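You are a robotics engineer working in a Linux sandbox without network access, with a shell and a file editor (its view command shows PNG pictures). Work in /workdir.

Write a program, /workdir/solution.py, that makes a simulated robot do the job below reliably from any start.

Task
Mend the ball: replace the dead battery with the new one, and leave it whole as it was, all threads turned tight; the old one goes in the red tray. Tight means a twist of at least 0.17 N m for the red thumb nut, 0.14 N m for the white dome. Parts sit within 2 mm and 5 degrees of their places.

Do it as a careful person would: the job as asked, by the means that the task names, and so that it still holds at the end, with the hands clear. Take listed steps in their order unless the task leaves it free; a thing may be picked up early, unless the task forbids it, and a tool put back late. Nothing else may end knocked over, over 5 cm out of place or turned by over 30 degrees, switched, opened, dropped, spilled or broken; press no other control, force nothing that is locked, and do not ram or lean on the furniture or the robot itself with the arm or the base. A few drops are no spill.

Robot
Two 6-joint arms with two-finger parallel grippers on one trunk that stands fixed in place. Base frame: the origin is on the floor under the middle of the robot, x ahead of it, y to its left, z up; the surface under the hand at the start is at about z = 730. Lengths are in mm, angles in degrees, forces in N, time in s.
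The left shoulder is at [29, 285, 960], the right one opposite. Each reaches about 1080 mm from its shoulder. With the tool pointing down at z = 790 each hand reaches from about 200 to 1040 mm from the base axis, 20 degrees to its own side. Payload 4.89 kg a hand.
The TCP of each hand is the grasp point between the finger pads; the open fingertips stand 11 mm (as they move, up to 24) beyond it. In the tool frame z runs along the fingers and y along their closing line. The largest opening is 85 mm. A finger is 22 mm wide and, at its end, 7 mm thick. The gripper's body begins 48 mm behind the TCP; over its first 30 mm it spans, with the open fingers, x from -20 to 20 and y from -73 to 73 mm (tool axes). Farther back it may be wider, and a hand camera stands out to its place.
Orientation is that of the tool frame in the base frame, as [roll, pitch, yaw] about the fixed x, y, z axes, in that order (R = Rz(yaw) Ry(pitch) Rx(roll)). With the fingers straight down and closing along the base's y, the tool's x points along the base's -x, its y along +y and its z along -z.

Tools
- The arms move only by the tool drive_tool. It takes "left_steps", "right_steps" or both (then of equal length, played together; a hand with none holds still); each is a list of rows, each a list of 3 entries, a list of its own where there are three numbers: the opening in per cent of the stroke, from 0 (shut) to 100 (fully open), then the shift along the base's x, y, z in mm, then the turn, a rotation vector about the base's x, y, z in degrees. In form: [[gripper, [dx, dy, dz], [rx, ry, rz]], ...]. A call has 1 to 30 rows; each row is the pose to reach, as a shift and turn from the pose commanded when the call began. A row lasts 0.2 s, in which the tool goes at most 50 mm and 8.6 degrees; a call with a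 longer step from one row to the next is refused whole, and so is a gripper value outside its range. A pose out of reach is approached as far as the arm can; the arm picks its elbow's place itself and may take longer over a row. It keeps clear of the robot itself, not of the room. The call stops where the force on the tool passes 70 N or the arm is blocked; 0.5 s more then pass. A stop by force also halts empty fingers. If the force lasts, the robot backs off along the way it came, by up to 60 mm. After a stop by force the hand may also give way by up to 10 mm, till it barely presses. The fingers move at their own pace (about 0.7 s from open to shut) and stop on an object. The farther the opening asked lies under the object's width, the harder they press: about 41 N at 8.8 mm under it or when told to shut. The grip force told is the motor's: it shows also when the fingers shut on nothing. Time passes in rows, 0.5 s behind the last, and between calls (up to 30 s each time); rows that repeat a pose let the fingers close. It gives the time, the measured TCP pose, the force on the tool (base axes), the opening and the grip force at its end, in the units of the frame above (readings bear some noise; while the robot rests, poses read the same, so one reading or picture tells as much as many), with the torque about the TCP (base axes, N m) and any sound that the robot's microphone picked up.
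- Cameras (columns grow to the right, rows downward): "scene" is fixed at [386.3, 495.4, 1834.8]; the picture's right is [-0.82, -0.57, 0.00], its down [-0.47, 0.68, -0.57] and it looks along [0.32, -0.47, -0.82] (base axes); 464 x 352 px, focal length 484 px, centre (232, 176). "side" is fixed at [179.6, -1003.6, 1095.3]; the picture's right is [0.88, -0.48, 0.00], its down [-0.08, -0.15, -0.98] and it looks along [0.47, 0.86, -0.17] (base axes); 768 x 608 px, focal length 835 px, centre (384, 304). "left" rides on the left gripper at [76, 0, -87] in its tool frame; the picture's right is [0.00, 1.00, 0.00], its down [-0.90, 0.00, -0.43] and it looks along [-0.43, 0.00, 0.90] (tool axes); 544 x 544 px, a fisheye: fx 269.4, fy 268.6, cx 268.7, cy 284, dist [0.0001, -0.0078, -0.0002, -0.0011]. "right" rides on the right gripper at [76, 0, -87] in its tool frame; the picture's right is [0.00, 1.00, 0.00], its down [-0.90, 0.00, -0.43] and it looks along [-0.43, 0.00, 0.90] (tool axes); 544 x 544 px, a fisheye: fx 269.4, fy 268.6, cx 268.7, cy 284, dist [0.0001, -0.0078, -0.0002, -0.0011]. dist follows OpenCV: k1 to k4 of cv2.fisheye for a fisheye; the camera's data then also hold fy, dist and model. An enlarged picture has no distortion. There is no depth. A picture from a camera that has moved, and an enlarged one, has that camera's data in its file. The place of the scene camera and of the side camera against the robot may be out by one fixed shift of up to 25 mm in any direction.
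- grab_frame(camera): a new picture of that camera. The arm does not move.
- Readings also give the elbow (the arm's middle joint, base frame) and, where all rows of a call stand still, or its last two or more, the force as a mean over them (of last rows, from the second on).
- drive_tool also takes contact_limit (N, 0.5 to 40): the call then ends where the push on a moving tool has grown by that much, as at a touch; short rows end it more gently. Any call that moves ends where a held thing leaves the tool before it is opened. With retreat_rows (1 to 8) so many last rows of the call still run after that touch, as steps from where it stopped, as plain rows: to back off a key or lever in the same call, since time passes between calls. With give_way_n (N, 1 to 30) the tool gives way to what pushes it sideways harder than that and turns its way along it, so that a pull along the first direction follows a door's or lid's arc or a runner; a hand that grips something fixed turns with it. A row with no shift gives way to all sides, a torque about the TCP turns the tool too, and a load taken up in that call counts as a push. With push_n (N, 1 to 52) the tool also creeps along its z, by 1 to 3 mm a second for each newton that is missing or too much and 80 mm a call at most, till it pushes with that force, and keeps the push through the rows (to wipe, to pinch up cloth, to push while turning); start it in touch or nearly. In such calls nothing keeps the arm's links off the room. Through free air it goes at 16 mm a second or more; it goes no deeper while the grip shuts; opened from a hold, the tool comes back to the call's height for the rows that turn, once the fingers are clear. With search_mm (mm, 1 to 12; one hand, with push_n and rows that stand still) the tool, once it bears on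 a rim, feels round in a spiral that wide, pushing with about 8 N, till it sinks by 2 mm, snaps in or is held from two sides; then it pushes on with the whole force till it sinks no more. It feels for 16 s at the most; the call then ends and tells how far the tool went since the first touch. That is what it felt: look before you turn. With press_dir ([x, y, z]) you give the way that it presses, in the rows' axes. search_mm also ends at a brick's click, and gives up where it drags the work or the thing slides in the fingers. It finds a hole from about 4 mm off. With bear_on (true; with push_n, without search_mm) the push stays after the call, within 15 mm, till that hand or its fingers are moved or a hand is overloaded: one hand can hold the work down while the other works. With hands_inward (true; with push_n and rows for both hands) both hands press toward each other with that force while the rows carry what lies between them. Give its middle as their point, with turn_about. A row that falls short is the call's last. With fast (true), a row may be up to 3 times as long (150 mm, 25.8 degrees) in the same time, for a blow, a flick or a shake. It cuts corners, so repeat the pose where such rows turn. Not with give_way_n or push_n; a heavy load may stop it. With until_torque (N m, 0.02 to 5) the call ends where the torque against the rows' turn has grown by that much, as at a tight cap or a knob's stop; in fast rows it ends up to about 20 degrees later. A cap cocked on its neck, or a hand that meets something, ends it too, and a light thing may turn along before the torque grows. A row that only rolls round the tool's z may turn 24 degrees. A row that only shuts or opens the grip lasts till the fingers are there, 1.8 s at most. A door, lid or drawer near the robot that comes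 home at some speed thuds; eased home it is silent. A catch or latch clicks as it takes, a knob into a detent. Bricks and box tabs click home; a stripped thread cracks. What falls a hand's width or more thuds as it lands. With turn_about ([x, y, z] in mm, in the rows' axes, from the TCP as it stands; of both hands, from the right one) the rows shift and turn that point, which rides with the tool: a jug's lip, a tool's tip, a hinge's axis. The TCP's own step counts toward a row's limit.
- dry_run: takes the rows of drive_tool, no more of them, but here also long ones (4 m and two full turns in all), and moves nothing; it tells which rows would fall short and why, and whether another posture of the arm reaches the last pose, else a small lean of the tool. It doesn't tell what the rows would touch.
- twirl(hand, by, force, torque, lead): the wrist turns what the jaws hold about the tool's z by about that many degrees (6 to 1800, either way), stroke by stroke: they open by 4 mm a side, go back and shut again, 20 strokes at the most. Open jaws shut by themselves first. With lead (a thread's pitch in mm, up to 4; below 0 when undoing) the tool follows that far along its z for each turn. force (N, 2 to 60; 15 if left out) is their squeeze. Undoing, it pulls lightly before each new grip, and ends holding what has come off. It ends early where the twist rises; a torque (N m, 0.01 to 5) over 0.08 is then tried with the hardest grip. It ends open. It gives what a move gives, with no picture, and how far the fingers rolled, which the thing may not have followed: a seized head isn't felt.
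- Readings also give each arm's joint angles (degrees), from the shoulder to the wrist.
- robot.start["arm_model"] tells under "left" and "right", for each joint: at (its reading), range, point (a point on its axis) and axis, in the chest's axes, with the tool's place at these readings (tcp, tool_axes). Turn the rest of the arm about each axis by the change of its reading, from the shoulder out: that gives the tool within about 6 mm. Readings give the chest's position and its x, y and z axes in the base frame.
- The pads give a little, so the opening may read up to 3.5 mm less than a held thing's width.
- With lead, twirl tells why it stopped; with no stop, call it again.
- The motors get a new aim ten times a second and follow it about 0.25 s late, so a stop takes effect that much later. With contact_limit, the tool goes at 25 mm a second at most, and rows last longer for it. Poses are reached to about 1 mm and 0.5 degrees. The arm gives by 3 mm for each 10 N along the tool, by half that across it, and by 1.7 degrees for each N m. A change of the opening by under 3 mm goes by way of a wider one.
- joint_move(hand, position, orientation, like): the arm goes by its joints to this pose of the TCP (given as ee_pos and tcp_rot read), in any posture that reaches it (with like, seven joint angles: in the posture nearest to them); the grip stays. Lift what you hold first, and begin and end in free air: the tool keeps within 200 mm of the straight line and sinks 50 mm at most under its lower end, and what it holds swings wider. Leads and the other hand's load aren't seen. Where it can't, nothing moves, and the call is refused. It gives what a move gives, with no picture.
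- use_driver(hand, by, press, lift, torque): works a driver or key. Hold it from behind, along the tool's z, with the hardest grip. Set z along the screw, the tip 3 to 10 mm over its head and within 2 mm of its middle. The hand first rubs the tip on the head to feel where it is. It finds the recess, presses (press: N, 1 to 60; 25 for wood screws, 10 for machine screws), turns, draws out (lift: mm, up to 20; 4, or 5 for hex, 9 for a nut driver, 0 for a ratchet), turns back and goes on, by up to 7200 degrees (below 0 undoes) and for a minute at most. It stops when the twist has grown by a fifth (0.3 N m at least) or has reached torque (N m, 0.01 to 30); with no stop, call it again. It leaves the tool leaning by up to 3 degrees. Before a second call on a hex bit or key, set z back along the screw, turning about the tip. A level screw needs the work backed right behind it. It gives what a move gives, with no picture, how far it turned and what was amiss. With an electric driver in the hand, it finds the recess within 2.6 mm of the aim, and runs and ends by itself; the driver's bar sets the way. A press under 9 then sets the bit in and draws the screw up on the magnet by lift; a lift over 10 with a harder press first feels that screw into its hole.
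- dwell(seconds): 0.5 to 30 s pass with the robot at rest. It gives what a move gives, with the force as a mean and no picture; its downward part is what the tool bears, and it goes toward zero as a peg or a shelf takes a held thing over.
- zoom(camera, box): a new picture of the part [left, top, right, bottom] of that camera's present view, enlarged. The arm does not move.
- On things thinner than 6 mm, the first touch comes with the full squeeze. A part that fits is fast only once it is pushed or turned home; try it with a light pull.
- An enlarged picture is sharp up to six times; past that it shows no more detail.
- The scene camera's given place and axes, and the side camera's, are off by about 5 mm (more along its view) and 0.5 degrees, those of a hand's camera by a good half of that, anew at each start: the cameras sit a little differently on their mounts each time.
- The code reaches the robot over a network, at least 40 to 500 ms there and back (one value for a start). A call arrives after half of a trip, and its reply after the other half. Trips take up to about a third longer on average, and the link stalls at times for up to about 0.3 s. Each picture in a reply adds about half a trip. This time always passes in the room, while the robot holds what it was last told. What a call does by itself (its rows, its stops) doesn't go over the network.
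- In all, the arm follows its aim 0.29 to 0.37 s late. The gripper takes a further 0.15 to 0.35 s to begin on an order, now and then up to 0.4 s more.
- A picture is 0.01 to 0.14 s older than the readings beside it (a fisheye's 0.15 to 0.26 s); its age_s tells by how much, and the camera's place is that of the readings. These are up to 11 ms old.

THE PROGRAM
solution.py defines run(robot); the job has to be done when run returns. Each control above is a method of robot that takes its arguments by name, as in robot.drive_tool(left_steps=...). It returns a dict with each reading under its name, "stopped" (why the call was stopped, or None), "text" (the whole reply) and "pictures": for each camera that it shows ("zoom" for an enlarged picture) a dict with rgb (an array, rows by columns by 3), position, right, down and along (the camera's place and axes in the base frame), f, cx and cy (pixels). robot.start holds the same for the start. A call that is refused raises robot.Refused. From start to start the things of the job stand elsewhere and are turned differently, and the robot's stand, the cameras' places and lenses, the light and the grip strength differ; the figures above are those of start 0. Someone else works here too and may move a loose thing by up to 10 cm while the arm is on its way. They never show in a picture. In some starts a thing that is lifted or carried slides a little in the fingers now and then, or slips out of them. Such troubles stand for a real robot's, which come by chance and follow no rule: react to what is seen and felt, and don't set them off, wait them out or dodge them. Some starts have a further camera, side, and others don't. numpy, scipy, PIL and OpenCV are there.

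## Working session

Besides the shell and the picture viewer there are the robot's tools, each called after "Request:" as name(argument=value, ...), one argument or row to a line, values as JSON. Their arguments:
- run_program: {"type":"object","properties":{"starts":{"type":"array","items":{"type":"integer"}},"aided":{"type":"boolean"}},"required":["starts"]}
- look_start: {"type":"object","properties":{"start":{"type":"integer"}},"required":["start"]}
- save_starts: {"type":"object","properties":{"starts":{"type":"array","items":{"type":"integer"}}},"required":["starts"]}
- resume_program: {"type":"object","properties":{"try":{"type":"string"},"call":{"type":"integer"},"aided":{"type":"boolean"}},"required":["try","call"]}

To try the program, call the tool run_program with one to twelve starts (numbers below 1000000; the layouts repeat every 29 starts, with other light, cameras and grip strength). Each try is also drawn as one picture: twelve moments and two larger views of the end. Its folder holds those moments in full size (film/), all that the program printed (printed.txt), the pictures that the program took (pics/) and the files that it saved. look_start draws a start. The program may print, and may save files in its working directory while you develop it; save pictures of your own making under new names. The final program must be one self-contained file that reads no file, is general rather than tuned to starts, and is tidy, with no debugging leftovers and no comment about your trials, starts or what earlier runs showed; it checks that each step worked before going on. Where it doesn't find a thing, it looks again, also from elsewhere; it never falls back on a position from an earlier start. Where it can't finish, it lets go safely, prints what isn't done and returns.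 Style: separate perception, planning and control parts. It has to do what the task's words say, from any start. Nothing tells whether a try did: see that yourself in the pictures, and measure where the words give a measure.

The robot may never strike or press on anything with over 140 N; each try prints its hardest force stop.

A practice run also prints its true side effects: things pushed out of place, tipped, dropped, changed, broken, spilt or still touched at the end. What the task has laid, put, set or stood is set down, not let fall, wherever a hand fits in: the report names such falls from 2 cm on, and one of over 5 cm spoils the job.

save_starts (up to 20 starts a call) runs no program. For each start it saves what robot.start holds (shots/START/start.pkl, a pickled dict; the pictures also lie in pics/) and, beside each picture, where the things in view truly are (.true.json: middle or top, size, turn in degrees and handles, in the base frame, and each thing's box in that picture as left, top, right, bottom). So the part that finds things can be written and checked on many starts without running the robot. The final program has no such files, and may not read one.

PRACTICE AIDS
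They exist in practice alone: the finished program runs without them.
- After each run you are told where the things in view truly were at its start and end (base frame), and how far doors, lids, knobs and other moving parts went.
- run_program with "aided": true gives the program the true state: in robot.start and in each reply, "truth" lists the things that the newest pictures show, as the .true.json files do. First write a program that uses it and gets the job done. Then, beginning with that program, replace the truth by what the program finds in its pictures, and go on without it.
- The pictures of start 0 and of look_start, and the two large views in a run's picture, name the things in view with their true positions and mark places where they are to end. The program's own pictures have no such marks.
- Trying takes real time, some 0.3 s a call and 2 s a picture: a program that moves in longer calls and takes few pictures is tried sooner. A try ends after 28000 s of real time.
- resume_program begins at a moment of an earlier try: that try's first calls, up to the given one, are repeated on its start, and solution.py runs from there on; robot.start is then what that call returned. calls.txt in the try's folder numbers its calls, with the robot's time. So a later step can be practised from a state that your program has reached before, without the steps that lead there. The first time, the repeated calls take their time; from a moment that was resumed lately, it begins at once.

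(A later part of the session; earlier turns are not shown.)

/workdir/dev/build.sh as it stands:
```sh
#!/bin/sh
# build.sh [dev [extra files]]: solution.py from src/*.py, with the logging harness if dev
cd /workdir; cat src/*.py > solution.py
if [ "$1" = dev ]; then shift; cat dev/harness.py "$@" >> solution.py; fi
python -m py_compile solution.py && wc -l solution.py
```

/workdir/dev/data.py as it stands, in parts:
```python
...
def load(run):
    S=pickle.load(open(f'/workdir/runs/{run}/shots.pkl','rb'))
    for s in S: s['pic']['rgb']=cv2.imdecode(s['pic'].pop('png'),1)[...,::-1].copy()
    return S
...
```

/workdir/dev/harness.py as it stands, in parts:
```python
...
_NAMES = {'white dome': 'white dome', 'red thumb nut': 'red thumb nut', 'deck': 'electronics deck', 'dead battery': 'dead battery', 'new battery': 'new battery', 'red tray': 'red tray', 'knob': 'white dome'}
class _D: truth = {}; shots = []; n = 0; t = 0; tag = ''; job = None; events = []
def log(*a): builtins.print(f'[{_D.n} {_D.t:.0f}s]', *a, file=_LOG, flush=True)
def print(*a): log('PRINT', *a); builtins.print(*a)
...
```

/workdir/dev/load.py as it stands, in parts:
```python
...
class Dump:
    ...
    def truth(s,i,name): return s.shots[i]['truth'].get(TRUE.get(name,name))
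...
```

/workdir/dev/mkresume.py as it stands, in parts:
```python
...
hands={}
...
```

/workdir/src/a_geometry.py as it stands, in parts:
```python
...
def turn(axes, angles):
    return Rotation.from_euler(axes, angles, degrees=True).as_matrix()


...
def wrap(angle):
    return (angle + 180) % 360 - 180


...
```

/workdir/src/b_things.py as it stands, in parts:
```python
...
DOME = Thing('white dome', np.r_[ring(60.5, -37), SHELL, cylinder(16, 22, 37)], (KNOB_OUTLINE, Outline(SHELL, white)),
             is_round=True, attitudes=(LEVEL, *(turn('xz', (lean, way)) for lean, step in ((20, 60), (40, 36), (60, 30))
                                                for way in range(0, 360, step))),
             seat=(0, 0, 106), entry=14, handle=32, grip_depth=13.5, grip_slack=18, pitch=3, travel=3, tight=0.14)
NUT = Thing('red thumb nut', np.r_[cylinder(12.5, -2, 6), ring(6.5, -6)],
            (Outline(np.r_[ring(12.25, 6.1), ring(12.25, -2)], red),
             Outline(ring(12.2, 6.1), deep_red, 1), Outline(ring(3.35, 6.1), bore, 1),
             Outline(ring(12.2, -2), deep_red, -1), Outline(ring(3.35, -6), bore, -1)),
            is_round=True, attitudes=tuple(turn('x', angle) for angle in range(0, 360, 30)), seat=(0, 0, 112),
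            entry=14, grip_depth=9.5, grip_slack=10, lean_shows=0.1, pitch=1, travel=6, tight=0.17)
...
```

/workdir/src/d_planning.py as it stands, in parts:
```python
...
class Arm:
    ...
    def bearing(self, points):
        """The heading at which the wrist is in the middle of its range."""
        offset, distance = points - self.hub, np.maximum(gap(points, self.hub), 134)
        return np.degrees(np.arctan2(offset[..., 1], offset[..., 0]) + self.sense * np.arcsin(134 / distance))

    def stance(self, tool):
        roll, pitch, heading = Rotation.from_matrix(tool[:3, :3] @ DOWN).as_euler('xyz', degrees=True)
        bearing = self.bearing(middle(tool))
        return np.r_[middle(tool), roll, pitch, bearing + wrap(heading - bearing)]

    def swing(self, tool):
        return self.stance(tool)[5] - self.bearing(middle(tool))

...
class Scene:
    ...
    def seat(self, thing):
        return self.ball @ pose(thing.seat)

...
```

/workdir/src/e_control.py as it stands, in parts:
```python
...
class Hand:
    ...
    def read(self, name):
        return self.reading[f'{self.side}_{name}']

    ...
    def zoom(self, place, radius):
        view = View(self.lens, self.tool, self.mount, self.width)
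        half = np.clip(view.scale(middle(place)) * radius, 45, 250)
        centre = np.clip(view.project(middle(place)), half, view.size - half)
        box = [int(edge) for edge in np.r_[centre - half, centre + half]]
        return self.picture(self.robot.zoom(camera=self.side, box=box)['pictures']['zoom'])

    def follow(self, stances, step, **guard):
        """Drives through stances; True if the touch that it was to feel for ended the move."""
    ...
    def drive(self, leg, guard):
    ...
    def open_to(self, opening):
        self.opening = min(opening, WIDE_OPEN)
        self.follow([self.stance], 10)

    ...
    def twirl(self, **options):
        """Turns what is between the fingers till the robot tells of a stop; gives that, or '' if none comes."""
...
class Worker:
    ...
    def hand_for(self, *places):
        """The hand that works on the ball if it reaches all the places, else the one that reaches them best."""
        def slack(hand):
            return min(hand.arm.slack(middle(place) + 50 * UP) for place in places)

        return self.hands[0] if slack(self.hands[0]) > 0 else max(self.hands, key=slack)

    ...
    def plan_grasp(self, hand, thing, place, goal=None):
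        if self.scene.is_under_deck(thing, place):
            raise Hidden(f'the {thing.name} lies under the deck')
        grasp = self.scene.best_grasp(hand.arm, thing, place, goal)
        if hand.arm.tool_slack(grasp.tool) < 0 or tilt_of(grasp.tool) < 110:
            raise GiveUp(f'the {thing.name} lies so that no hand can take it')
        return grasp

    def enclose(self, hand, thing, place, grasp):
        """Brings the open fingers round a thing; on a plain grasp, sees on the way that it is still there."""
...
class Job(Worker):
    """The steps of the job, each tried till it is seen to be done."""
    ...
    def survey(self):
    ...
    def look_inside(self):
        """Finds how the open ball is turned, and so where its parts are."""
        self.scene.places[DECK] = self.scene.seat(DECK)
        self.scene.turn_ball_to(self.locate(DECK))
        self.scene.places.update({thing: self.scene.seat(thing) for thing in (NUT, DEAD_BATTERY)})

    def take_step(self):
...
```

```bash
cd /workdir && grep -n "take_off red" -A5 runs/033_start118/log.txt | cut -c1-140; cat > dev/x_probe3.py <<'E'

def _rel(hand, place):
    hand.zoom(place, 40); a, b = _D.truth.get('red thumb nut'), _D.truth.get('electronics deck')
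    return a and (a['yaw'], a['centre'][2]), b and b['yaw']
def _sweep(hand, place, name, sense, count, step, limit=0.33):
    h0 = hand.stance[5]; ms = []
    for k in range(1, count + 1):
        st = hand.stance.copy(); st[5] = h0 + sense * step * k
        hand.drive([st] * 3, {}); m = [hand.read('moment')[2]]
        for _ in range(2): hand.reading = hand.robot.dwell(seconds=0.5); m.append(hand.read('moment')[2])
        ms.append(round(float(np.mean(m)), 2))
        if abs(ms[-1]) > limit: break
    log('SWEEP', name, 'turned %.1f' % (hand.stance[5] - h0), ms, _rel(hand, place))
def experiment(job):
    hand = job.hands[0]; place = job.scene.seat(NUT); opening = 34
    log('before', _rel(hand, place), hand.stance, hand.width, hand.read('moment'))
    hand.open_to(0)
    log('closed', _rel(hand, place), hand.width, hand.read('moment'))
    _sweep(hand, place, 'undo', 1, 70, 0.12)
    hand.open_to(opening)
    for torque in (0.25,):
        log('TIGHTEN', hand.twirl(by=360, force=20, lead=1, torque=torque), _rel(hand, place))
        for test in (0.12, 0.17, 0.21, 0.26, 0.32):
            r = hand.robot.twirl(hand=hand.side, by=-20, force=30, torque=test); hand.reading = r
            log('UNDO TEST', test, r['stopped'], r.get('fingers rolled'), _rel(hand, place))
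    hand.stance = hand.arm.stance(hand.tool)
    log('TIGHTEN', hand.twirl(by=360, force=20, lead=1, torque=0.25), _rel(hand, place))
    hand.open_to(0)
    _sweep(hand, place, 'tighten', -1, 70, 0.15, 0.3)
    hand.open_to(opening)
E
sed -n 70,80p runs/033_start118/calls.txt
```

```text
21:[87 268s] take_off red thumb nut
22-[90 276s]     confirm red thumb nut [34] q 0.99 shift [-0.2 -0.1  0.1] [820.8 -10.1 842.2] err [-0.2 -0.1  0.2] yaw 0.0 tilt 0.2/0 
23-[92 279s]     confirm red thumb nut [35] q 0.97 shift [-0.2 -0.3 -0. ] [820.8 -10.2 842.1] err [-0.2 -0.2  0.1] yaw 0.0 tilt 0.2/0 
24-[93 350s]   twirl -880.0
25-[94 413s]   twirl -720.0
26-[95 474s]   STOP twirl it has come off its thread and is still held []
70 225.1 s drive_tool
71 225.5 s zoom
72 227.4 s drive_tool
73 231.1 s drive_tool
74 233.2 s drive_tool
75 235.0 s drive_tool
76 239.7 s drive_tool
77 240.1 s zoom
78 245.0 s drive_tool
79 245.4 s zoom
80 250.4 s drive_tool
```

```bash
cd /workdir && python dev/mkresume.py 033_start118 92 8 dev/x_probe3.py
```

```text
1670 solution.py
resume 033_start118 call 92 last picture at call 92 confirm red thumb nut load None ['white dome', 'red tray', 'new battery', 'deck', 'red thumb nut', 'dead battery']
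```

Request:
resume_program(
  try="033_start118",
  call=92,
  aided=true,
)

```text
start 118: the program ran to its end; ended at 1017 s after 446 calls; force stops 0; side effects: none; picture: runs/034_start118/film.png
truly, at the start (base frame, mm): new battery middle [794.0, 203.0, 744.0], turned -165.0 degrees; white dome middle [821.0, -10.0, 836.0], turned -90.0 degrees; ball scrap top [821.0, -190.0, 734.0], turned -90.0 degrees; plug-in relay middle [718.0, -418.0, 752.0], turned 0.0 degrees; grey terminal plug middle [663.0, -418.0, 748.0], turned -90.0 degrees; blue blade fuse middle [610.0, -418.0, 749.0], turned 0.0 degrees; round buzzer middle [664.0, -472.0, 749.0], turned -90.0 degrees; red blade fuse middle [718.0, -472.0, 749.0], turned 0.0 degrees; green terminal plug middle [609.0, -472.0, 748.0], turned -90.0 degrees; kitting plate middle [691.0, -445.0, 738.0], turned -90.0 degrees; radio controller middle [773.0, -445.0, 747.0], turned -90.0 degrees; blue plug middle [651.0, 369.0, 736.0], turned 90.0 degrees; yellow plug middle [696.0, 359.0, 736.0], turned 90.0 degrees; red tray middle [821.0, -190.0, 744.0], turned -90.0 degrees; grey plug middle [741.0, 374.0, 736.0], turned -90.0 degrees; green plug middle [786.0, 363.0, 736.0], turned 90.0 degrees
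truly, at the end (base frame, mm): new battery middle [794.0, 203.0, 744.0], turned -165.0 degrees; electronics deck middle [821.0, -10.0, 828.0], turned -91.0 degrees; red thumb nut middle [821.0, -10.0, 842.0], turned -134.0 degrees; white dome middle [686.0, -152.0, 767.0], turned -95.0 degrees; dead battery middle [793.0, -9.0, 805.0], turned -91.0 degrees; ball scrap top [821.0, -190.0, 734.0], turned -90.0 degrees; blue blade fuse middle [610.0, -418.0, 749.0], turned 0.0 degrees; green terminal plug middle [609.0, -472.0, 748.0], turned -90.0 degrees; grey terminal plug middle [663.0, -418.0, 748.0], turned -90.0 degrees; round buzzer middle [664.0, -472.0, 749.0], turned -90.0 degrees; blue plug middle [651.0, 369.0, 736.0], turned 90.0 degrees; plug-in relay middle [718.0, -418.0, 752.0], turned 0.0 degrees; kitting plate middle [691.0, -445.0, 738.0], turned -90.0 degrees; red blade fuse middle [718.0, -472.0, 749.0], turned 0.0 degrees; yellow plug middle [696.0, 359.0, 736.0], turned 90.0 degrees; grey plug middle [741.0, 374.0, 736.0], turned -90.0 degrees
Not done: take off the red thumb nut, take off the deck, put the dead battery in the tray, fit the new battery, fit the deck, fit the red thumb nut, fit the white dome, see that the dead battery lies in the tray.
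```

```bash
cd /workdir && grep -v "STOP\|  twirl" runs/034_start118/log.txt | cut -c1-640
```

```text
[92 280s] ball [821.   -9.7 729.8] right resumed
[93 280s] before ((-88.0, 842.0), -88.0) [821.  -10.  862.9  -0.4  -0.2  14.8] 34.7 [-0.01, 0.01, -0.01]
[95 283s] closed ((-91.0, 842.0), -91.0) 24.0 [0.02, -0.04, -0.04]
[306 599s] SWEEP undo turned 8.4 [0.02, 0.04, 0.02, 0.03, 0.04, 0.03, -0.01, 0.01, 0.02, 0.0, 0.01, 0.01, 0.02, -0.0, 0.0, 0.02, -0.01, -0.01, 0.0, -0.01, 0.0, -0.02, -0.01, -0.03, -0.01, -0.02, -0.01, -0.01, -0.03, -0.01, -0.02, -0.01, -0.03, -0.0, -0.03, -0.03, -0.01, -0.01, -0.02, -0.02, -0.02, 0.0, -0.05, -0.02, -0.02, -0.02, -0.02, -0.01, -0.03, -0.01, -0.05, -0.01, -0.04, 0.0, -0.02, 0.01, -0.0, -0.04, -0.03, -0.01, 0.01, 0.01, -0.03, -0.0, -0.01, -0.01, -0.04, -0.04, 0.0, -0.04] ((-85.0, 842.0), -89.0)
[309 615s] TIGHTEN the twist at the wrist rose to the torque asked for ((-116.0, 842.0), -88.0)
[311 629s] UNDO TEST 0.12 the twist at the wrist rose to the torque asked for -1.0 ((-111.0, 842.0), -91.0)
[313 644s] UNDO TEST 0.17 None -20.0 ((-85.0, 842.0), -88.0)
[315 651s] UNDO TEST 0.21 None -20.0 ((-65.0, 842.0), -88.0)
[317 658s] UNDO TEST 0.26 None -20.0 ((-45.0, 842.0), -88.0)
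[319 665s] UNDO TEST 0.32 None -20.0 ((-25.0, 842.0), -89.0)
[321 681s] TIGHTEN the twist at the wrist rose to the torque asked for ((-124.0, 842.0), -89.0)
[533 1001s] SWEEP tighten turned -10.5 [0.0, 0.0, 0.02, 0.0, -0.01, 0.03, 0.01, 0.02, 0.02, 0.03, 0.0, -0.01, 0.04, 0.02, 0.01, -0.01, 0.02, 0.02, 0.17, 0.13, 0.11, 0.16, 0.14, 0.14, 0.13, 0.14, 0.13, 0.16, 0.16, 0.12, 0.17, 0.15, 0.16, 0.14, 0.16, 0.14, 0.16, 0.14, 0.16, 0.12, 0.18, 0.12, 0.16, 0.16, 0.15, 0.17, 0.13, 0.19, 0.13, 0.15, 0.14, 0.16, 0.19, 0.15, 0.16, 0.14, 0.18, 0.14, 0.16, 0.17, 0.13, 0.14, 0.13, 0.15, 0.14, 0.16, 0.15, 0.17, 0.18, 0.17] ((-134.0, 842.0), -92.0)
[538 1017s] PRINT Not done: take off the red thumb nut, take off the deck, put the dead battery in the tray, fit the new battery, fit the deck, fit the red thumb nut, fit the white dome, see that the dead battery lies in the tray.
[538 1017s] cpu 3 pictures 11
```

```bash
cd /workdir
cat > dev/x_probe4.py <<'E'

def _rel(hand, place, name):
    hand.zoom(place, 40); a, b = _D.truth.get(name), _D.truth.get('electronics deck') or _D.truth.get('ball robot')
    return a and (a['yaw'], a['centre'][2]), b and b['yaw']
def _m(hand, n=4):
    m = []
    for _ in range(n): hand.reading = hand.robot.dwell(seconds=0.5); m.append(hand.read('moment')[2])
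    return round(float(np.mean(m)), 3)
def experiment(job):
    hand = job.hands[0]; thing = NUT if len(job.to_do) == 8 else DOME; name = _NAMES[thing.name]; place = job.scene.seat(thing)
    st = hand.stance.copy(); st[5] = hand.arm.bearing(st[:3]) + 90; hand.follow([st], 5)
    log('open', _m(hand, 12), _rel(hand, place, name))
    hand.open_to(0); h0 = hand.stance[5]
    log('closed', _m(hand), _rel(hand, place, name), hand.width)
    for k in range(1, 56):
        st = hand.stance.copy(); st[5] = h0 - 3 * k
        hand.drive([st] * 2, {}); first = hand.read('moment')[2]; m = _m(hand)
        log('AT', 3 * k, first, m, hand.read('ft_force'), hand.width, _rel(hand, place, name) if k % 5 == 0 else '')
        if abs(m) > 0.62: break
    hand.open_to(hand.width + 10)
    log('open', _m(hand, 12), _rel(hand, place, name))
E
python dev/mkresume.py 033_start118 92 8 dev/x_probe4.py
```

```text
1661 solution.py
resume 033_start118 call 92 last picture at call 92 confirm red thumb nut load None ['white dome', 'red tray', 'new battery', 'deck', 'red thumb nut', 'dead battery']
```

Request:
resume_program(
  try="033_start118",
  call=92,
  aided=true,
)

```text
start 118: the program ran to its end; ended at 749 s after 324 calls; force stops 0; side effects: none; picture: runs/035_start118/film.png
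truly, at the start (base frame, mm): new battery middle [794.0, 203.0, 744.0], turned -165.0 degrees; white dome middle [821.0, -10.0, 836.0], turned -90.0 degrees; ball scrap top [821.0, -190.0, 734.0], turned -90.0 degrees; plug-in relay middle [718.0, -418.0, 752.0], turned 0.0 degrees; grey terminal plug middle [663.0, -418.0, 748.0], turned -90.0 degrees; blue blade fuse middle [610.0, -418.0, 749.0], turned 0.0 degrees; round buzzer middle [664.0, -472.0, 749.0], turned -90.0 degrees; red blade fuse middle [718.0, -472.0, 749.0], turned 0.0 degrees; green terminal plug middle [609.0, -472.0, 748.0], turned -90.0 degrees; kitting plate middle [691.0, -445.0, 738.0], turned -90.0 degrees; radio controller middle [773.0, -445.0, 747.0], turned -90.0 degrees; blue plug middle [651.0, 369.0, 736.0], turned 90.0 degrees; yellow plug middle [696.0, 359.0, 736.0], turned 90.0 degrees; red tray middle [821.0, -190.0, 744.0], turned -90.0 degrees; grey plug middle [741.0, 374.0, 736.0], turned -90.0 degrees; green plug middle [786.0, 363.0, 736.0], turned 90.0 degrees
truly, at the end (base frame, mm): new battery middle [794.0, 203.0, 744.0], turned -165.0 degrees; electronics deck middle [821.0, -10.0, 828.0], turned -91.0 degrees; red thumb nut middle [821.0, -10.0, 842.0], turned -146.0 degrees; white dome middle [686.0, -152.0, 767.0], turned -95.0 degrees; dead battery middle [793.0, -9.0, 805.0], turned -91.0 degrees; ball scrap top [821.0, -190.0, 734.0], turned -90.0 degrees; blue blade fuse middle [610.0, -418.0, 749.0], turned 0.0 degrees; green terminal plug middle [609.0, -472.0, 748.0], turned -90.0 degrees; grey terminal plug middle [663.0, -418.0, 748.0], turned -90.0 degrees; round buzzer middle [664.0, -472.0, 749.0], turned -90.0 degrees; blue plug middle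 [651.0, 369.0, 736.0], turned 90.0 degrees; plug-in relay middle [718.0, -418.0, 752.0], turned 0.0 degrees; kitting plate middle [691.0, -445.0, 738.0], turned -90.0 degrees; red blade fuse middle [718.0, -472.0, 749.0], turned 0.0 degrees; yellow plug middle [696.0, 359.0, 736.0], turned 90.0 degrees; grey plug middle [741.0, 374.0, 736.0], turned -90.0 degrees
Not done: take off the red thumb nut, take off the deck, put the dead battery in the tray, fit the new battery, fit the deck, fit the red thumb nut, fit the white dome, see that the dead battery lies in the tray.
```

```bash
cd /workdir && cut -c1-130 runs/035_start118/log.txt; python dev/mkresume.py 025_start103 58 9 dev/x_probe4.py
```

```text
[92 280s] ball [821.   -9.7 729.8] right resumed
[106 301s] open 0.012 ((-88.0, 842.0), -88.0)
[112 310s] closed -0.007 ((-89.0, 842.0), -89.0) 24.6
[117 318s] AT 3 -0.01 0.007 [0.4, 0.1, -0.1] 24.6 
[122 325s] AT 6 0.04 0.037 [0.4, -0.1, -0.1] 24.6 
[127 333s] AT 9 0.05 0.052 [-0.6, 0.0, -0.7] 24.6 
[132 340s] AT 12 0.12 0.053 [0.7, 0.1, -2.8] 24.6 
[138 347s] AT 15 0.14 0.068 [0.8, -0.3, -2.6] 24.6 ((-103.0, 843.0), -92.0)
[143 355s] AT 18 0.16 0.038 [1.8, -0.7, 0.5] 24.6 
[148 362s] AT 21 0.18 0.065 [0.8, 0.0, 0.0] 24.6 
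[153 369s] AT 24 0.15 0.048 [-1.1, 0.7, 0.4] 24.6 
[158 376s] AT 27 0.11 0.0 [0.4, 0.1, 0.4] 24.6 
[164 384s] AT 30 0.06 -0.012 [-0.7, 0.1, -0.1] 24.4 ((-108.0, 842.0), -91.0)
[169 392s] AT 33 -0.03 -0.033 [-0.5, 0.2, 0.3] 24.0 
[174 400s] AT 36 -0.01 -0.025 [-1.1, -0.3, 0.9] 24.0 
[179 407s] AT 39 0.16 0.098 [1.0, 2.0, -0.4] 23.6 
[184 414s] AT 42 0.19 0.077 [1.0, 0.0, -0.9] 23.6 
[190 421s] AT 45 0.23 0.098 [0.2, 0.6, 0.1] 24.0 ((-114.0, 842.0), -92.0)
[195 429s] AT 48 0.19 0.092 [0.5, 1.3, 3.0] 24.0 
[200 436s] AT 51 0.26 0.105 [0.9, 0.2, 1.8] 24.0 
[205 443s] AT 54 0.28 0.14 [0.2, -0.3, 3.6] 24.0 
[210 450s] AT 57 0.31 0.142 [1.3, 1.2, 2.8] 24.0 
[216 458s] AT 60 0.38 0.145 [-0.8, 1.7, 2.4] 24.0 ((-127.0, 842.0), -92.0)
[221 465s] AT 63 0.32 0.193 [0.7, 1.2, -0.6] 24.0 
[226 473s] AT 66 0.39 0.168 [0.9, 1.1, 0.5] 24.1 
[231 480s] AT 69 0.43 0.235 [0.6, 1.6, 0.1] 24.4 
[236 487s] AT 72 0.46 0.195 [0.6, -0.7, 2.7] 24.4 
[242 494s] AT 75 0.37 0.18 [0.5, -0.2, 0.3] 24.4 ((-137.0, 842.0), -92.0)
[247 502s] AT 78 0.34 0.182 [1.1, 0.1, 0.0] 24.9 
[252 509s] AT 81 0.31 0.165 [-1.4, 2.3, -0.2] 24.9 
[257 516s] AT 84 0.19 0.155 [-1.2, 1.4, 0.5] 24.9 
[262 523s] AT 87 0.18 0.087 [1.7, -1.3, 0.5] 24.9 
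[268 531s] AT 90 0.19 0.082 [0.3, 0.5, 0.1] 24.9 ((-138.0, 842.0), -91.0)
[273 538s] AT 93 0.11 0.033 [-0.3, -0.5, -0.3] 24.9 
[278 546s] AT 96 0.04 -0.015 [0.3, 0.4, 0.8] 24.3 
[283 553s] AT 99 0.01 -0.03 [-0.3, 1.0, -0.1] 24.1 
[288 560s] AT 102 0.05 0.008 [-0.3, 0.8, -0.9] 24.1 
[294 568s] AT 105 0.18 0.17 [-0.3, -0.1, -1.1] 24.1 ((-138.0, 842.0), -92.0)
[299 576s] AT 108 0.34 0.178 [-0.8, -1.0, -0.4] 24.1 
[304 583s] AT 111 0.48 0.203 [0.0, -0.4, -0.6] 24.3 
[309 590s] AT 114 0.47 0.21 [0.3, -0.6, -0.8] 24.3 
[314 597s] AT 117 0.43 0.193 [0.0, 0.1, -0.1] 24.5 
[320 604s] AT 120 0.28 0.193 [-0.4, -0.5, -0.9] 24.5 ((-142.0, 842.0), -92.0)
[325 612s] AT 123 0.25 0.185 [0.1, 0.8, -0.4] 24.5 
[330 620s] AT 126 0.27 0.155 [0.7, 1.5, -0.5] 24.5 
[335 627s] AT 129 0.2 0.145 [0.0, -0.5, 0.8] 24.5 
[340 634s] AT 132 0.12 0.075 [-0.2, -0.2, -1.5] 24.5 
[346 641s] AT 135 0.04 0.02 [-0.2, -0.2, -0.7] 24.5 ((-143.0, 842.0), -92.0)
[351 649s] AT 138 0.02 -0.013 [-0.2, 0.9, -0.5] 24.1 
[356 656s] AT 141 -0.05 0.008 [-0.3, -0.9, -0.2] 23.9 
[361 664s] AT 144 0.18 0.075 [1.0, -0.4, 3.0] 23.3 
[366 672s] AT 147 0.28 0.188 [0.3, 1.0, 2.9] 24.0 
[372 679s] AT 150 0.38 0.242 [1.0, 1.2, 4.0] 24.0 ((-144.0, 842.0), -92.0)
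[377 687s] AT 153 0.38 0.215 [0.4, 0.8, 3.2] 24.3 
[382 694s] AT 156 0.28 0.21 [0.4, -0.1, 2.2] 24.3 
[387 701s] AT 159 0.36 0.198 [-0.3, 1.0, -1.0] 24.8 
[392 708s] AT 162 0.3 0.215 [0.3, -0.5, 0.0] 24.8 
[398 716s] AT 165 0.22 0.15 [0.6, 1.4, -0.4] 24.8 ((-147.0, 842.0), -92.0)
[412 736s] open 0.001 ((-146.0, 842.0), -91.0)
[416 749s] PRINT Not done: take off the red thumb nut, take off the deck, put the dead battery in the tray, fit the new battery, f
[416 749s] cpu 3 pictures 14
1661 solution.py
resume 025_start103 call 58 last picture at call 58 confirm white dome load None ['white dome', 'red tray', 'new battery']
```

Request:
resume_program(
  try="025_start103",
  call=58,
  aided=true,
)

```text
start 103: the program ran to its end; ended at 205 s after 59 calls; force stops 0; side effects: none; picture: runs/036_start103/film.png
truly, at the start (base frame, mm): new battery middle [816.0, 80.0, 744.0], turned -47.0 degrees; white dome middle [821.0, -60.0, 836.0], turned -90.0 degrees; ball scrap top [821.0, -240.0, 734.0], turned -90.0 degrees; blue plug middle [651.0, 319.0, 736.0], turned 90.0 degrees; blue blade fuse middle [610.0, -468.0, 749.0], turned 0.0 degrees; grey terminal plug middle [663.0, -468.0, 748.0], turned -90.0 degrees; yellow plug middle [696.0, 309.0, 736.0], turned 90.0 degrees; plug-in relay middle [718.0, -468.0, 752.0], turned 0.0 degrees; round buzzer middle [664.0, -522.0, 749.0], turned -90.0 degrees; green terminal plug middle [609.0, -522.0, 748.0], turned -90.0 degrees; grey plug middle [741.0, 324.0, 736.0], turned -90.0 degrees; kitting plate middle [691.0, -495.0, 738.0], turned -90.0 degrees; red blade fuse middle [718.0, -522.0, 749.0], turned 0.0 degrees; radio controller middle [773.0, -495.0, 747.0], turned -90.0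 degrees; red tray middle [821.0, -240.0, 744.0], turned -90.0 degrees; green plug middle [786.0, 313.0, 736.0], turned 90.0 degrees
truly, at the end (base frame, mm): new battery middle [816.0, 80.0, 744.0], turned -47.0 degrees; white dome middle [821.0, -60.0, 836.0], turned -91.0 degrees; ball scrap top [821.0, -240.0, 734.0], turned -90.0 degrees; blue blade fuse middle [610.0, -468.0, 749.0], turned 0.0 degrees; green terminal plug middle [609.0, -522.0, 748.0], turned -90.0 degrees; grey terminal plug middle [663.0, -468.0, 748.0], turned -90.0 degrees; round buzzer middle [664.0, -522.0, 749.0], turned -90.0 degrees; blue plug middle [651.0, 319.0, 736.0], turned 90.0 degrees; plug-in relay middle [718.0, -468.0, 752.0], turned 0.0 degrees; kitting plate middle [691.0, -495.0, 738.0], turned -90.0 degrees; red blade fuse middle [718.0, -522.0, 749.0], turned 0.0 degrees; yellow plug middle [696.0, 309.0, 736.0], turned 90.0 degrees; grey plug middle [741.0, 324.0, 736.0], turned -90.0 degrees; radio controller middle [773.0, -495.0, 747.0], turned -90.0 degrees; green plug middle [786.0, 313.0, 736.0], turned 90.0 degrees
Not done: take off the white dome, take off the red thumb nut, take off the deck, put the dead battery in the tray, fit the new battery, fit the deck, fit the red thumb nut, fit the white dome, see that the dead battery lies in the tray.
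```

```bash
cd /workdir && cut -c1-130 runs/036_start103/log.txt
```

```text
[58 126s] ball [821.1 -59.7 729.8] right resumed
[72 144s] open -0.001 ((-90.0, 836.0), -90.0)
[78 151s] closed 0.005 ((-90.0, 836.0), -90.0) 31.4
[83 157s] AT 3 0.34 0.318 [1.3, -0.1, 0.3] 31.4 
[88 163s] AT 6 0.47 0.415 [-0.8, 1.1, 0.1] 31.4 
[93 169s] AT 9 0.59 0.57 [-0.4, 0.7, -0.1] 31.4 
[98 174s] AT 12 0.76 0.705 [-0.4, -0.5, -1.0] 31.4 
[112 190s] open -0.003 ((-91.0, 836.0), -91.0)
[117 205s] PRINT Not done: take off the white dome, take off the red thumb nut, take off the deck, put the dead battery in the tra
[117 205s] cpu 1 pictures 3
```

```bash
cd /workdir
cat > dev/x_probe5.py <<'E'

def _rel(hand, place):
    hand.zoom(place, 40); a, b = _D.truth['red thumb nut'], _D.truth['electronics deck']
    return 'past seat %.0f' % -wrap(a['yaw'] - b['yaw']), a['centre'], b['yaw'], _D.truth.get('ball robot', {}).get('tilt')
def experiment(job):
    hand = job.hands[0]; place = job.scene.seat(NUT)
    log('start', _rel(hand, place))
    for torque in (0.25, 0.25, 0.25, 0.3, 0.3, 0.35, 0.35, 0.4, 0.4, 0.5, 0.5, 0.6, 0.6, 0.8, 0.8, 1.0):
        r = hand.reading = hand.robot.twirl(hand=hand.side, by=360, force=20, lead=1, torque=torque)
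        log('TW', torque, r['stopped'], r.get('fingers rolled'), r.get('strokes'), [l for l in r['text'].split('\n') if 'ound' in l or 'heard' in l or 'crack' in l], _rel(hand, place))
    hand.stance = hand.arm.stance(hand.tool); hand.opening = hand.width
E
python dev/mkresume.py 033_start118 92 8 dev/x_probe5.py
```

```text
1651 solution.py
resume 033_start118 call 92 last picture at call 92 confirm red thumb nut load None ['white dome', 'red tray', 'new battery', 'deck', 'red thumb nut', 'dead battery']
```

Request:
resume_program(
  try="033_start118",
  call=92,
  aided=true,
)

```text
start 118: the program ran to its end; ended at 622 s after 38 calls; force stops 0; side effects: none; picture: runs/037_start118/film.png
truly, at the start (base frame, mm): new battery middle [794.0, 203.0, 744.0], turned -165.0 degrees; white dome middle [821.0, -10.0, 836.0], turned -90.0 degrees; ball scrap top [821.0, -190.0, 734.0], turned -90.0 degrees; plug-in relay middle [718.0, -418.0, 752.0], turned 0.0 degrees; grey terminal plug middle [663.0, -418.0, 748.0], turned -90.0 degrees; blue blade fuse middle [610.0, -418.0, 749.0], turned 0.0 degrees; round buzzer middle [664.0, -472.0, 749.0], turned -90.0 degrees; red blade fuse middle [718.0, -472.0, 749.0], turned 0.0 degrees; green terminal plug middle [609.0, -472.0, 748.0], turned -90.0 degrees; kitting plate middle [691.0, -445.0, 738.0], turned -90.0 degrees; radio controller middle [773.0, -445.0, 747.0], turned -90.0 degrees; blue plug middle [651.0, 369.0, 736.0], turned 90.0 degrees; yellow plug middle [696.0, 359.0, 736.0], turned 90.0 degrees; red tray middle [821.0, -190.0, 744.0], turned -90.0 degrees; grey plug middle [741.0, 374.0, 736.0], turned -90.0 degrees; green plug middle [786.0, 363.0, 736.0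], turned 90.0 degrees
truly, at the end (base frame, mm): new battery middle [794.0, 203.0, 744.0], turned -165.0 degrees; electronics deck middle [821.0, -10.0, 828.0], turned -91.0 degrees; red thumb nut middle [821.0, -10.0, 842.0], turned -146.0 degrees; white dome middle [686.0, -152.0, 767.0], turned -95.0 degrees; dead battery middle [793.0, -10.0, 805.0], turned -91.0 degrees; ball scrap top [821.0, -190.0, 734.0], turned -90.0 degrees; blue blade fuse middle [610.0, -418.0, 749.0], turned 0.0 degrees; green terminal plug middle [609.0, -472.0, 748.0], turned -90.0 degrees; grey terminal plug middle [663.0, -418.0, 748.0], turned -90.0 degrees; round buzzer middle [664.0, -472.0, 749.0], turned -90.0 degrees; blue plug middle [651.0, 369.0, 736.0], turned 90.0 degrees; plug-in relay middle [718.0, -418.0, 752.0], turned 0.0 degrees; kitting plate middle [691.0, -445.0, 738.0], turned -90.0 degrees; red blade fuse middle [718.0, -472.0, 749.0], turned 0.0 degrees; yellow plug middle [696.0, 359.0, 736.0], turned 90.0 degrees; grey plug middle [741.0, 374.0, 736.0], turned -90.0 degrees
Not done: take off the red thumb nut, take off the deck, put the dead battery in the tray, fit the new battery, fit the deck, fit the red thumb nut, fit the white dome, see that the dead battery lies in the tray.
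```

```bash
cd /workdir && grep -v "STOP\|  twirl" runs/037_start118/log.txt | cut -c1-230
```

```text
[92 280s] ball [821.   -9.7 729.8] right resumed
[93 280s] start ('past seat -0', [821.0, -10.0, 842.0], -88.0, 0)
[95 295s] TW 0.25 the twist at the wrist rose to the torque asked for 9.0 2 [] ('past seat 29', [821.0, -9.0, 842.0], -88.0, 0)
[97 308s] TW 0.25 the twist at the wrist rose to the torque asked for 1.0 2 [] ('past seat 37', [821.0, -10.0, 842.0], -89.0, 0)
[99 322s] TW 0.25 the twist at the wrist rose to the torque asked for 0.0 2 [] ('past seat 43', [821.0, -10.0, 842.0], -90.0, 0)
[101 335s] TW 0.3 the twist at the wrist rose to the torque asked for 1.0 2 [] ('past seat 44', [821.0, -10.0, 842.0], -88.0, 0)
[103 349s] TW 0.3 the twist at the wrist rose to the torque asked for 1.0 2 [] ('past seat 43', [821.0, -9.0, 842.0], -89.0, 0)
[105 364s] TW 0.35 the twist at the wrist rose to the torque asked for 9.0 2 [] ('past seat 43', [821.0, -10.0, 842.0], -89.0, 0)
[107 377s] TW 0.35 the twist at the wrist rose to the torque asked for 1.0 2 [] ('past seat 43', [821.0, -10.0, 842.0], -89.0, 0)
[109 394s] TW 0.4 the twist at the wrist rose to the torque asked for 49.0 2 [] ('past seat 45', [821.0, -9.0, 842.0], -90.0, 0)
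[111 408s] TW 0.4 the twist at the wrist rose to the torque asked for 1.0 2 [] ('past seat 45', [821.0, -10.0, 842.0], -88.0, 0)
[113 426s] TW 0.5 the twist at the wrist rose to the torque asked for 49.0 2 [] ('past seat 45', [821.0, -9.0, 842.0], -89.0, 0)
[115 443s] TW 0.5 the twist at the wrist rose to the torque asked for 49.0 2 [] ('past seat 46', [821.0, -10.0, 842.0], -89.0, 0)
[117 476s] TW 0.6 None 360.0 3 [] ('past seat 48', [821.0, -10.0, 842.0], -91.0, 0)
[119 509s] TW 0.6 None 360.0 3 [] ('past seat 50', [821.0, -10.0, 842.0], -91.0, 0)
[121 542s] TW 0.8 None 360.0 3 [] ('past seat 52', [821.0, -10.0, 842.0], -91.0, 0)
[123 573s] TW 0.8 None 360.0 3 [] ('past seat 53', [821.0, -10.0, 842.0], -91.0, 0)
[125 605s] TW 1.0 None 360.0 3 [] ('past seat 55', [821.0, -10.0, 842.0], -91.0, 0)
[130 622s] PRINT Not done: take off the red thumb nut, take off the deck, put the dead battery in the tray, fit the new battery, fit the deck, fit the red thumb nut, fit the white dome, see that the dead battery lies in the tray.
[130 622s] cpu 2 pictures 17
```

```bash
cd /workdir
grep -rhoi "grip[_ a-z]*[:=] *[0-9][0-9]\.[0-9]" runs/*/log.txt runs/*/printed.txt 2>/dev/null | sort | uniq -c | sort -rn | head; ls runs | head -40; grep -rl "grip" runs/00*/printed.txt runs/01*/printed.txt runs/00*/log.txt runs/01*/log.txt 2>/dev/null | head -20; python - <<'E'
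import pickle
s=pickle.load(open('/workdir/shots/3/start.pkl','rb')); print([k for k in s]); print(s['text'][-600:])
E
```

```text
      2 gripper_width: 85.2
      2 gripper_width: 85.0
      1 gripper_width: 85.3
      1 gripper_width: 31.8
      1 grip_force: 39.1
003_start0
004_start0
005_start0
006_start0
007_start0
008_start0
009_start0
010_start0
011_start0
012_start1
012_start4
013_start10
013_start11
013_start12
013_start2
013_start3
013_start5
013_start6
013_start7
013_start8
013_start9
014_start12
014_start15
014_start20
014_start6
014_start7
014_start8
015_start0
016_start1
017_start1
018_start12
018_start15
018_start2
018_start3
018_start5
018_start6
018_start7
018_start8
019_start3
020_start3
runs/003_start0/printed.txt
runs/005_start0/printed.txt
runs/007_start0/printed.txt
runs/008_start0/printed.txt
runs/009_start0/printed.txt
runs/010_start0/printed.txt
runs/014_start8/log.txt
['stopped', 'text', 't', 'left_ee_pos', 'left_tcp_rot', 'left_ft_force', 'left_moment', 'left_gripper_width', 'left_grip_force', 'left_joint angles', 'left_elbow', 'right_ee_pos', 'right_tcp_rot', 'right_ft_force', 'right_moment', 'right_gripper_width', 'right_grip_force', 'right_joint angles', 'right_elbow', 'chest position', 'chest axes', 'pictures', 'arm_model']
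, 0.0, 180.0]
left_ft_force: [0.7, 0.4, 0.7]
left_moment: [-0.02, -0.01, 0.02]
left_gripper_width: 85.2
left_grip_force: 0.1
left_joint angles: [3.6, 3.8, 0.0, 92.8, 96.6, 90.0, 3.6]
left_elbow: [83.9, 410.2, 1384.3]
right_ee_pos: [548.1, -116.3, 1061.9]
right_tcp_rot: [-180.0, 0.0, 180.0]
right_ft_force: [-0.4, 0.1, 0.6]
right_moment: [0.01, 0.0, 0.0]
right_gripper_width: 85.3
right_grip_force: 0.2
right_joint angles: [18.4, 10.1, 0.0, 90.9, 100.9, 90.0, 18.4]
right_elbow: [128.2, -389.5, 1377.6]
chest position: [0.0, 0.0, 960.0]
chest axes: [[1.0, 0.0, 0.0], [0.0, 1.0, 0.0], [0.0, 0.0, 1.0]]
```

```bash
cd /workdir && cat > dev/x_probe6.py <<'E'

def _rel(hand, place):
    hand.zoom(place, 40); a, b = _D.truth['red thumb nut'], _D.truth['electronics deck']
    return 'past seat %.0f' % -wrap(a['yaw'] - b['yaw'])
def _ms(hand, n):
    m = []
    for _ in range(n): hand.reading = hand.robot.dwell(seconds=0.5); m.append(hand.read('moment')[2])
    return m
def _mend(job):
    job.survey(); job.take_step(); job.look_inside()
    place = job.scene.seat(NUT); hand = job.hand_for(place)
    job.enclose(hand, NUT, place, job.plan_grasp(hand, NUT, place))
    log('X start', _rel(hand, place))
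    for torque in (0.4, 0.4):
        r = hand.reading = hand.robot.twirl(hand=hand.side, by=360, force=20, lead=1, torque=torque)
        log('X TW', torque, r['stopped'], r.get('fingers rolled'), r.get('strokes'), _rel(hand, place), hand.width)
    hand.stance = hand.arm.stance(hand.tool); hand.opening = hand.width
    log('X swing', hand.arm.swing(hand.tool), 'height', hand.stance[2] - place[2, 3], 'off', hand.stance[:2] - place[:2, 3])
    st = hand.stance.copy(); st[5] = hand.arm.bearing(st[:3]) + 60; hand.follow([st], 5)
    log('X zero', round(np.mean(_ms(hand, 8)), 3))
    hand.open_to(0); log('X grip', hand.read('grip_force'), hand.width)
    firsts, early, late = [], [], []
    for k in range(20):
        hand.follow([hand.stance - (0, 0, 0, 0, 0, 4)], 5); firsts.append(hand.read('moment')[2]); m = _ms(hand, 6)
        early.append(round(float(np.mean(m[:3])), 2)); late.append(round(float(np.mean(m[3:])), 2))
    log('X first', firsts); log('X early', early); log('X late ', late)
    hand.open_to(34); log('X end', _rel(hand, place))
Job.mend = _mend
E
dev/build.sh dev dev/x_probe6.py
```

```text
1641 solution.py
```

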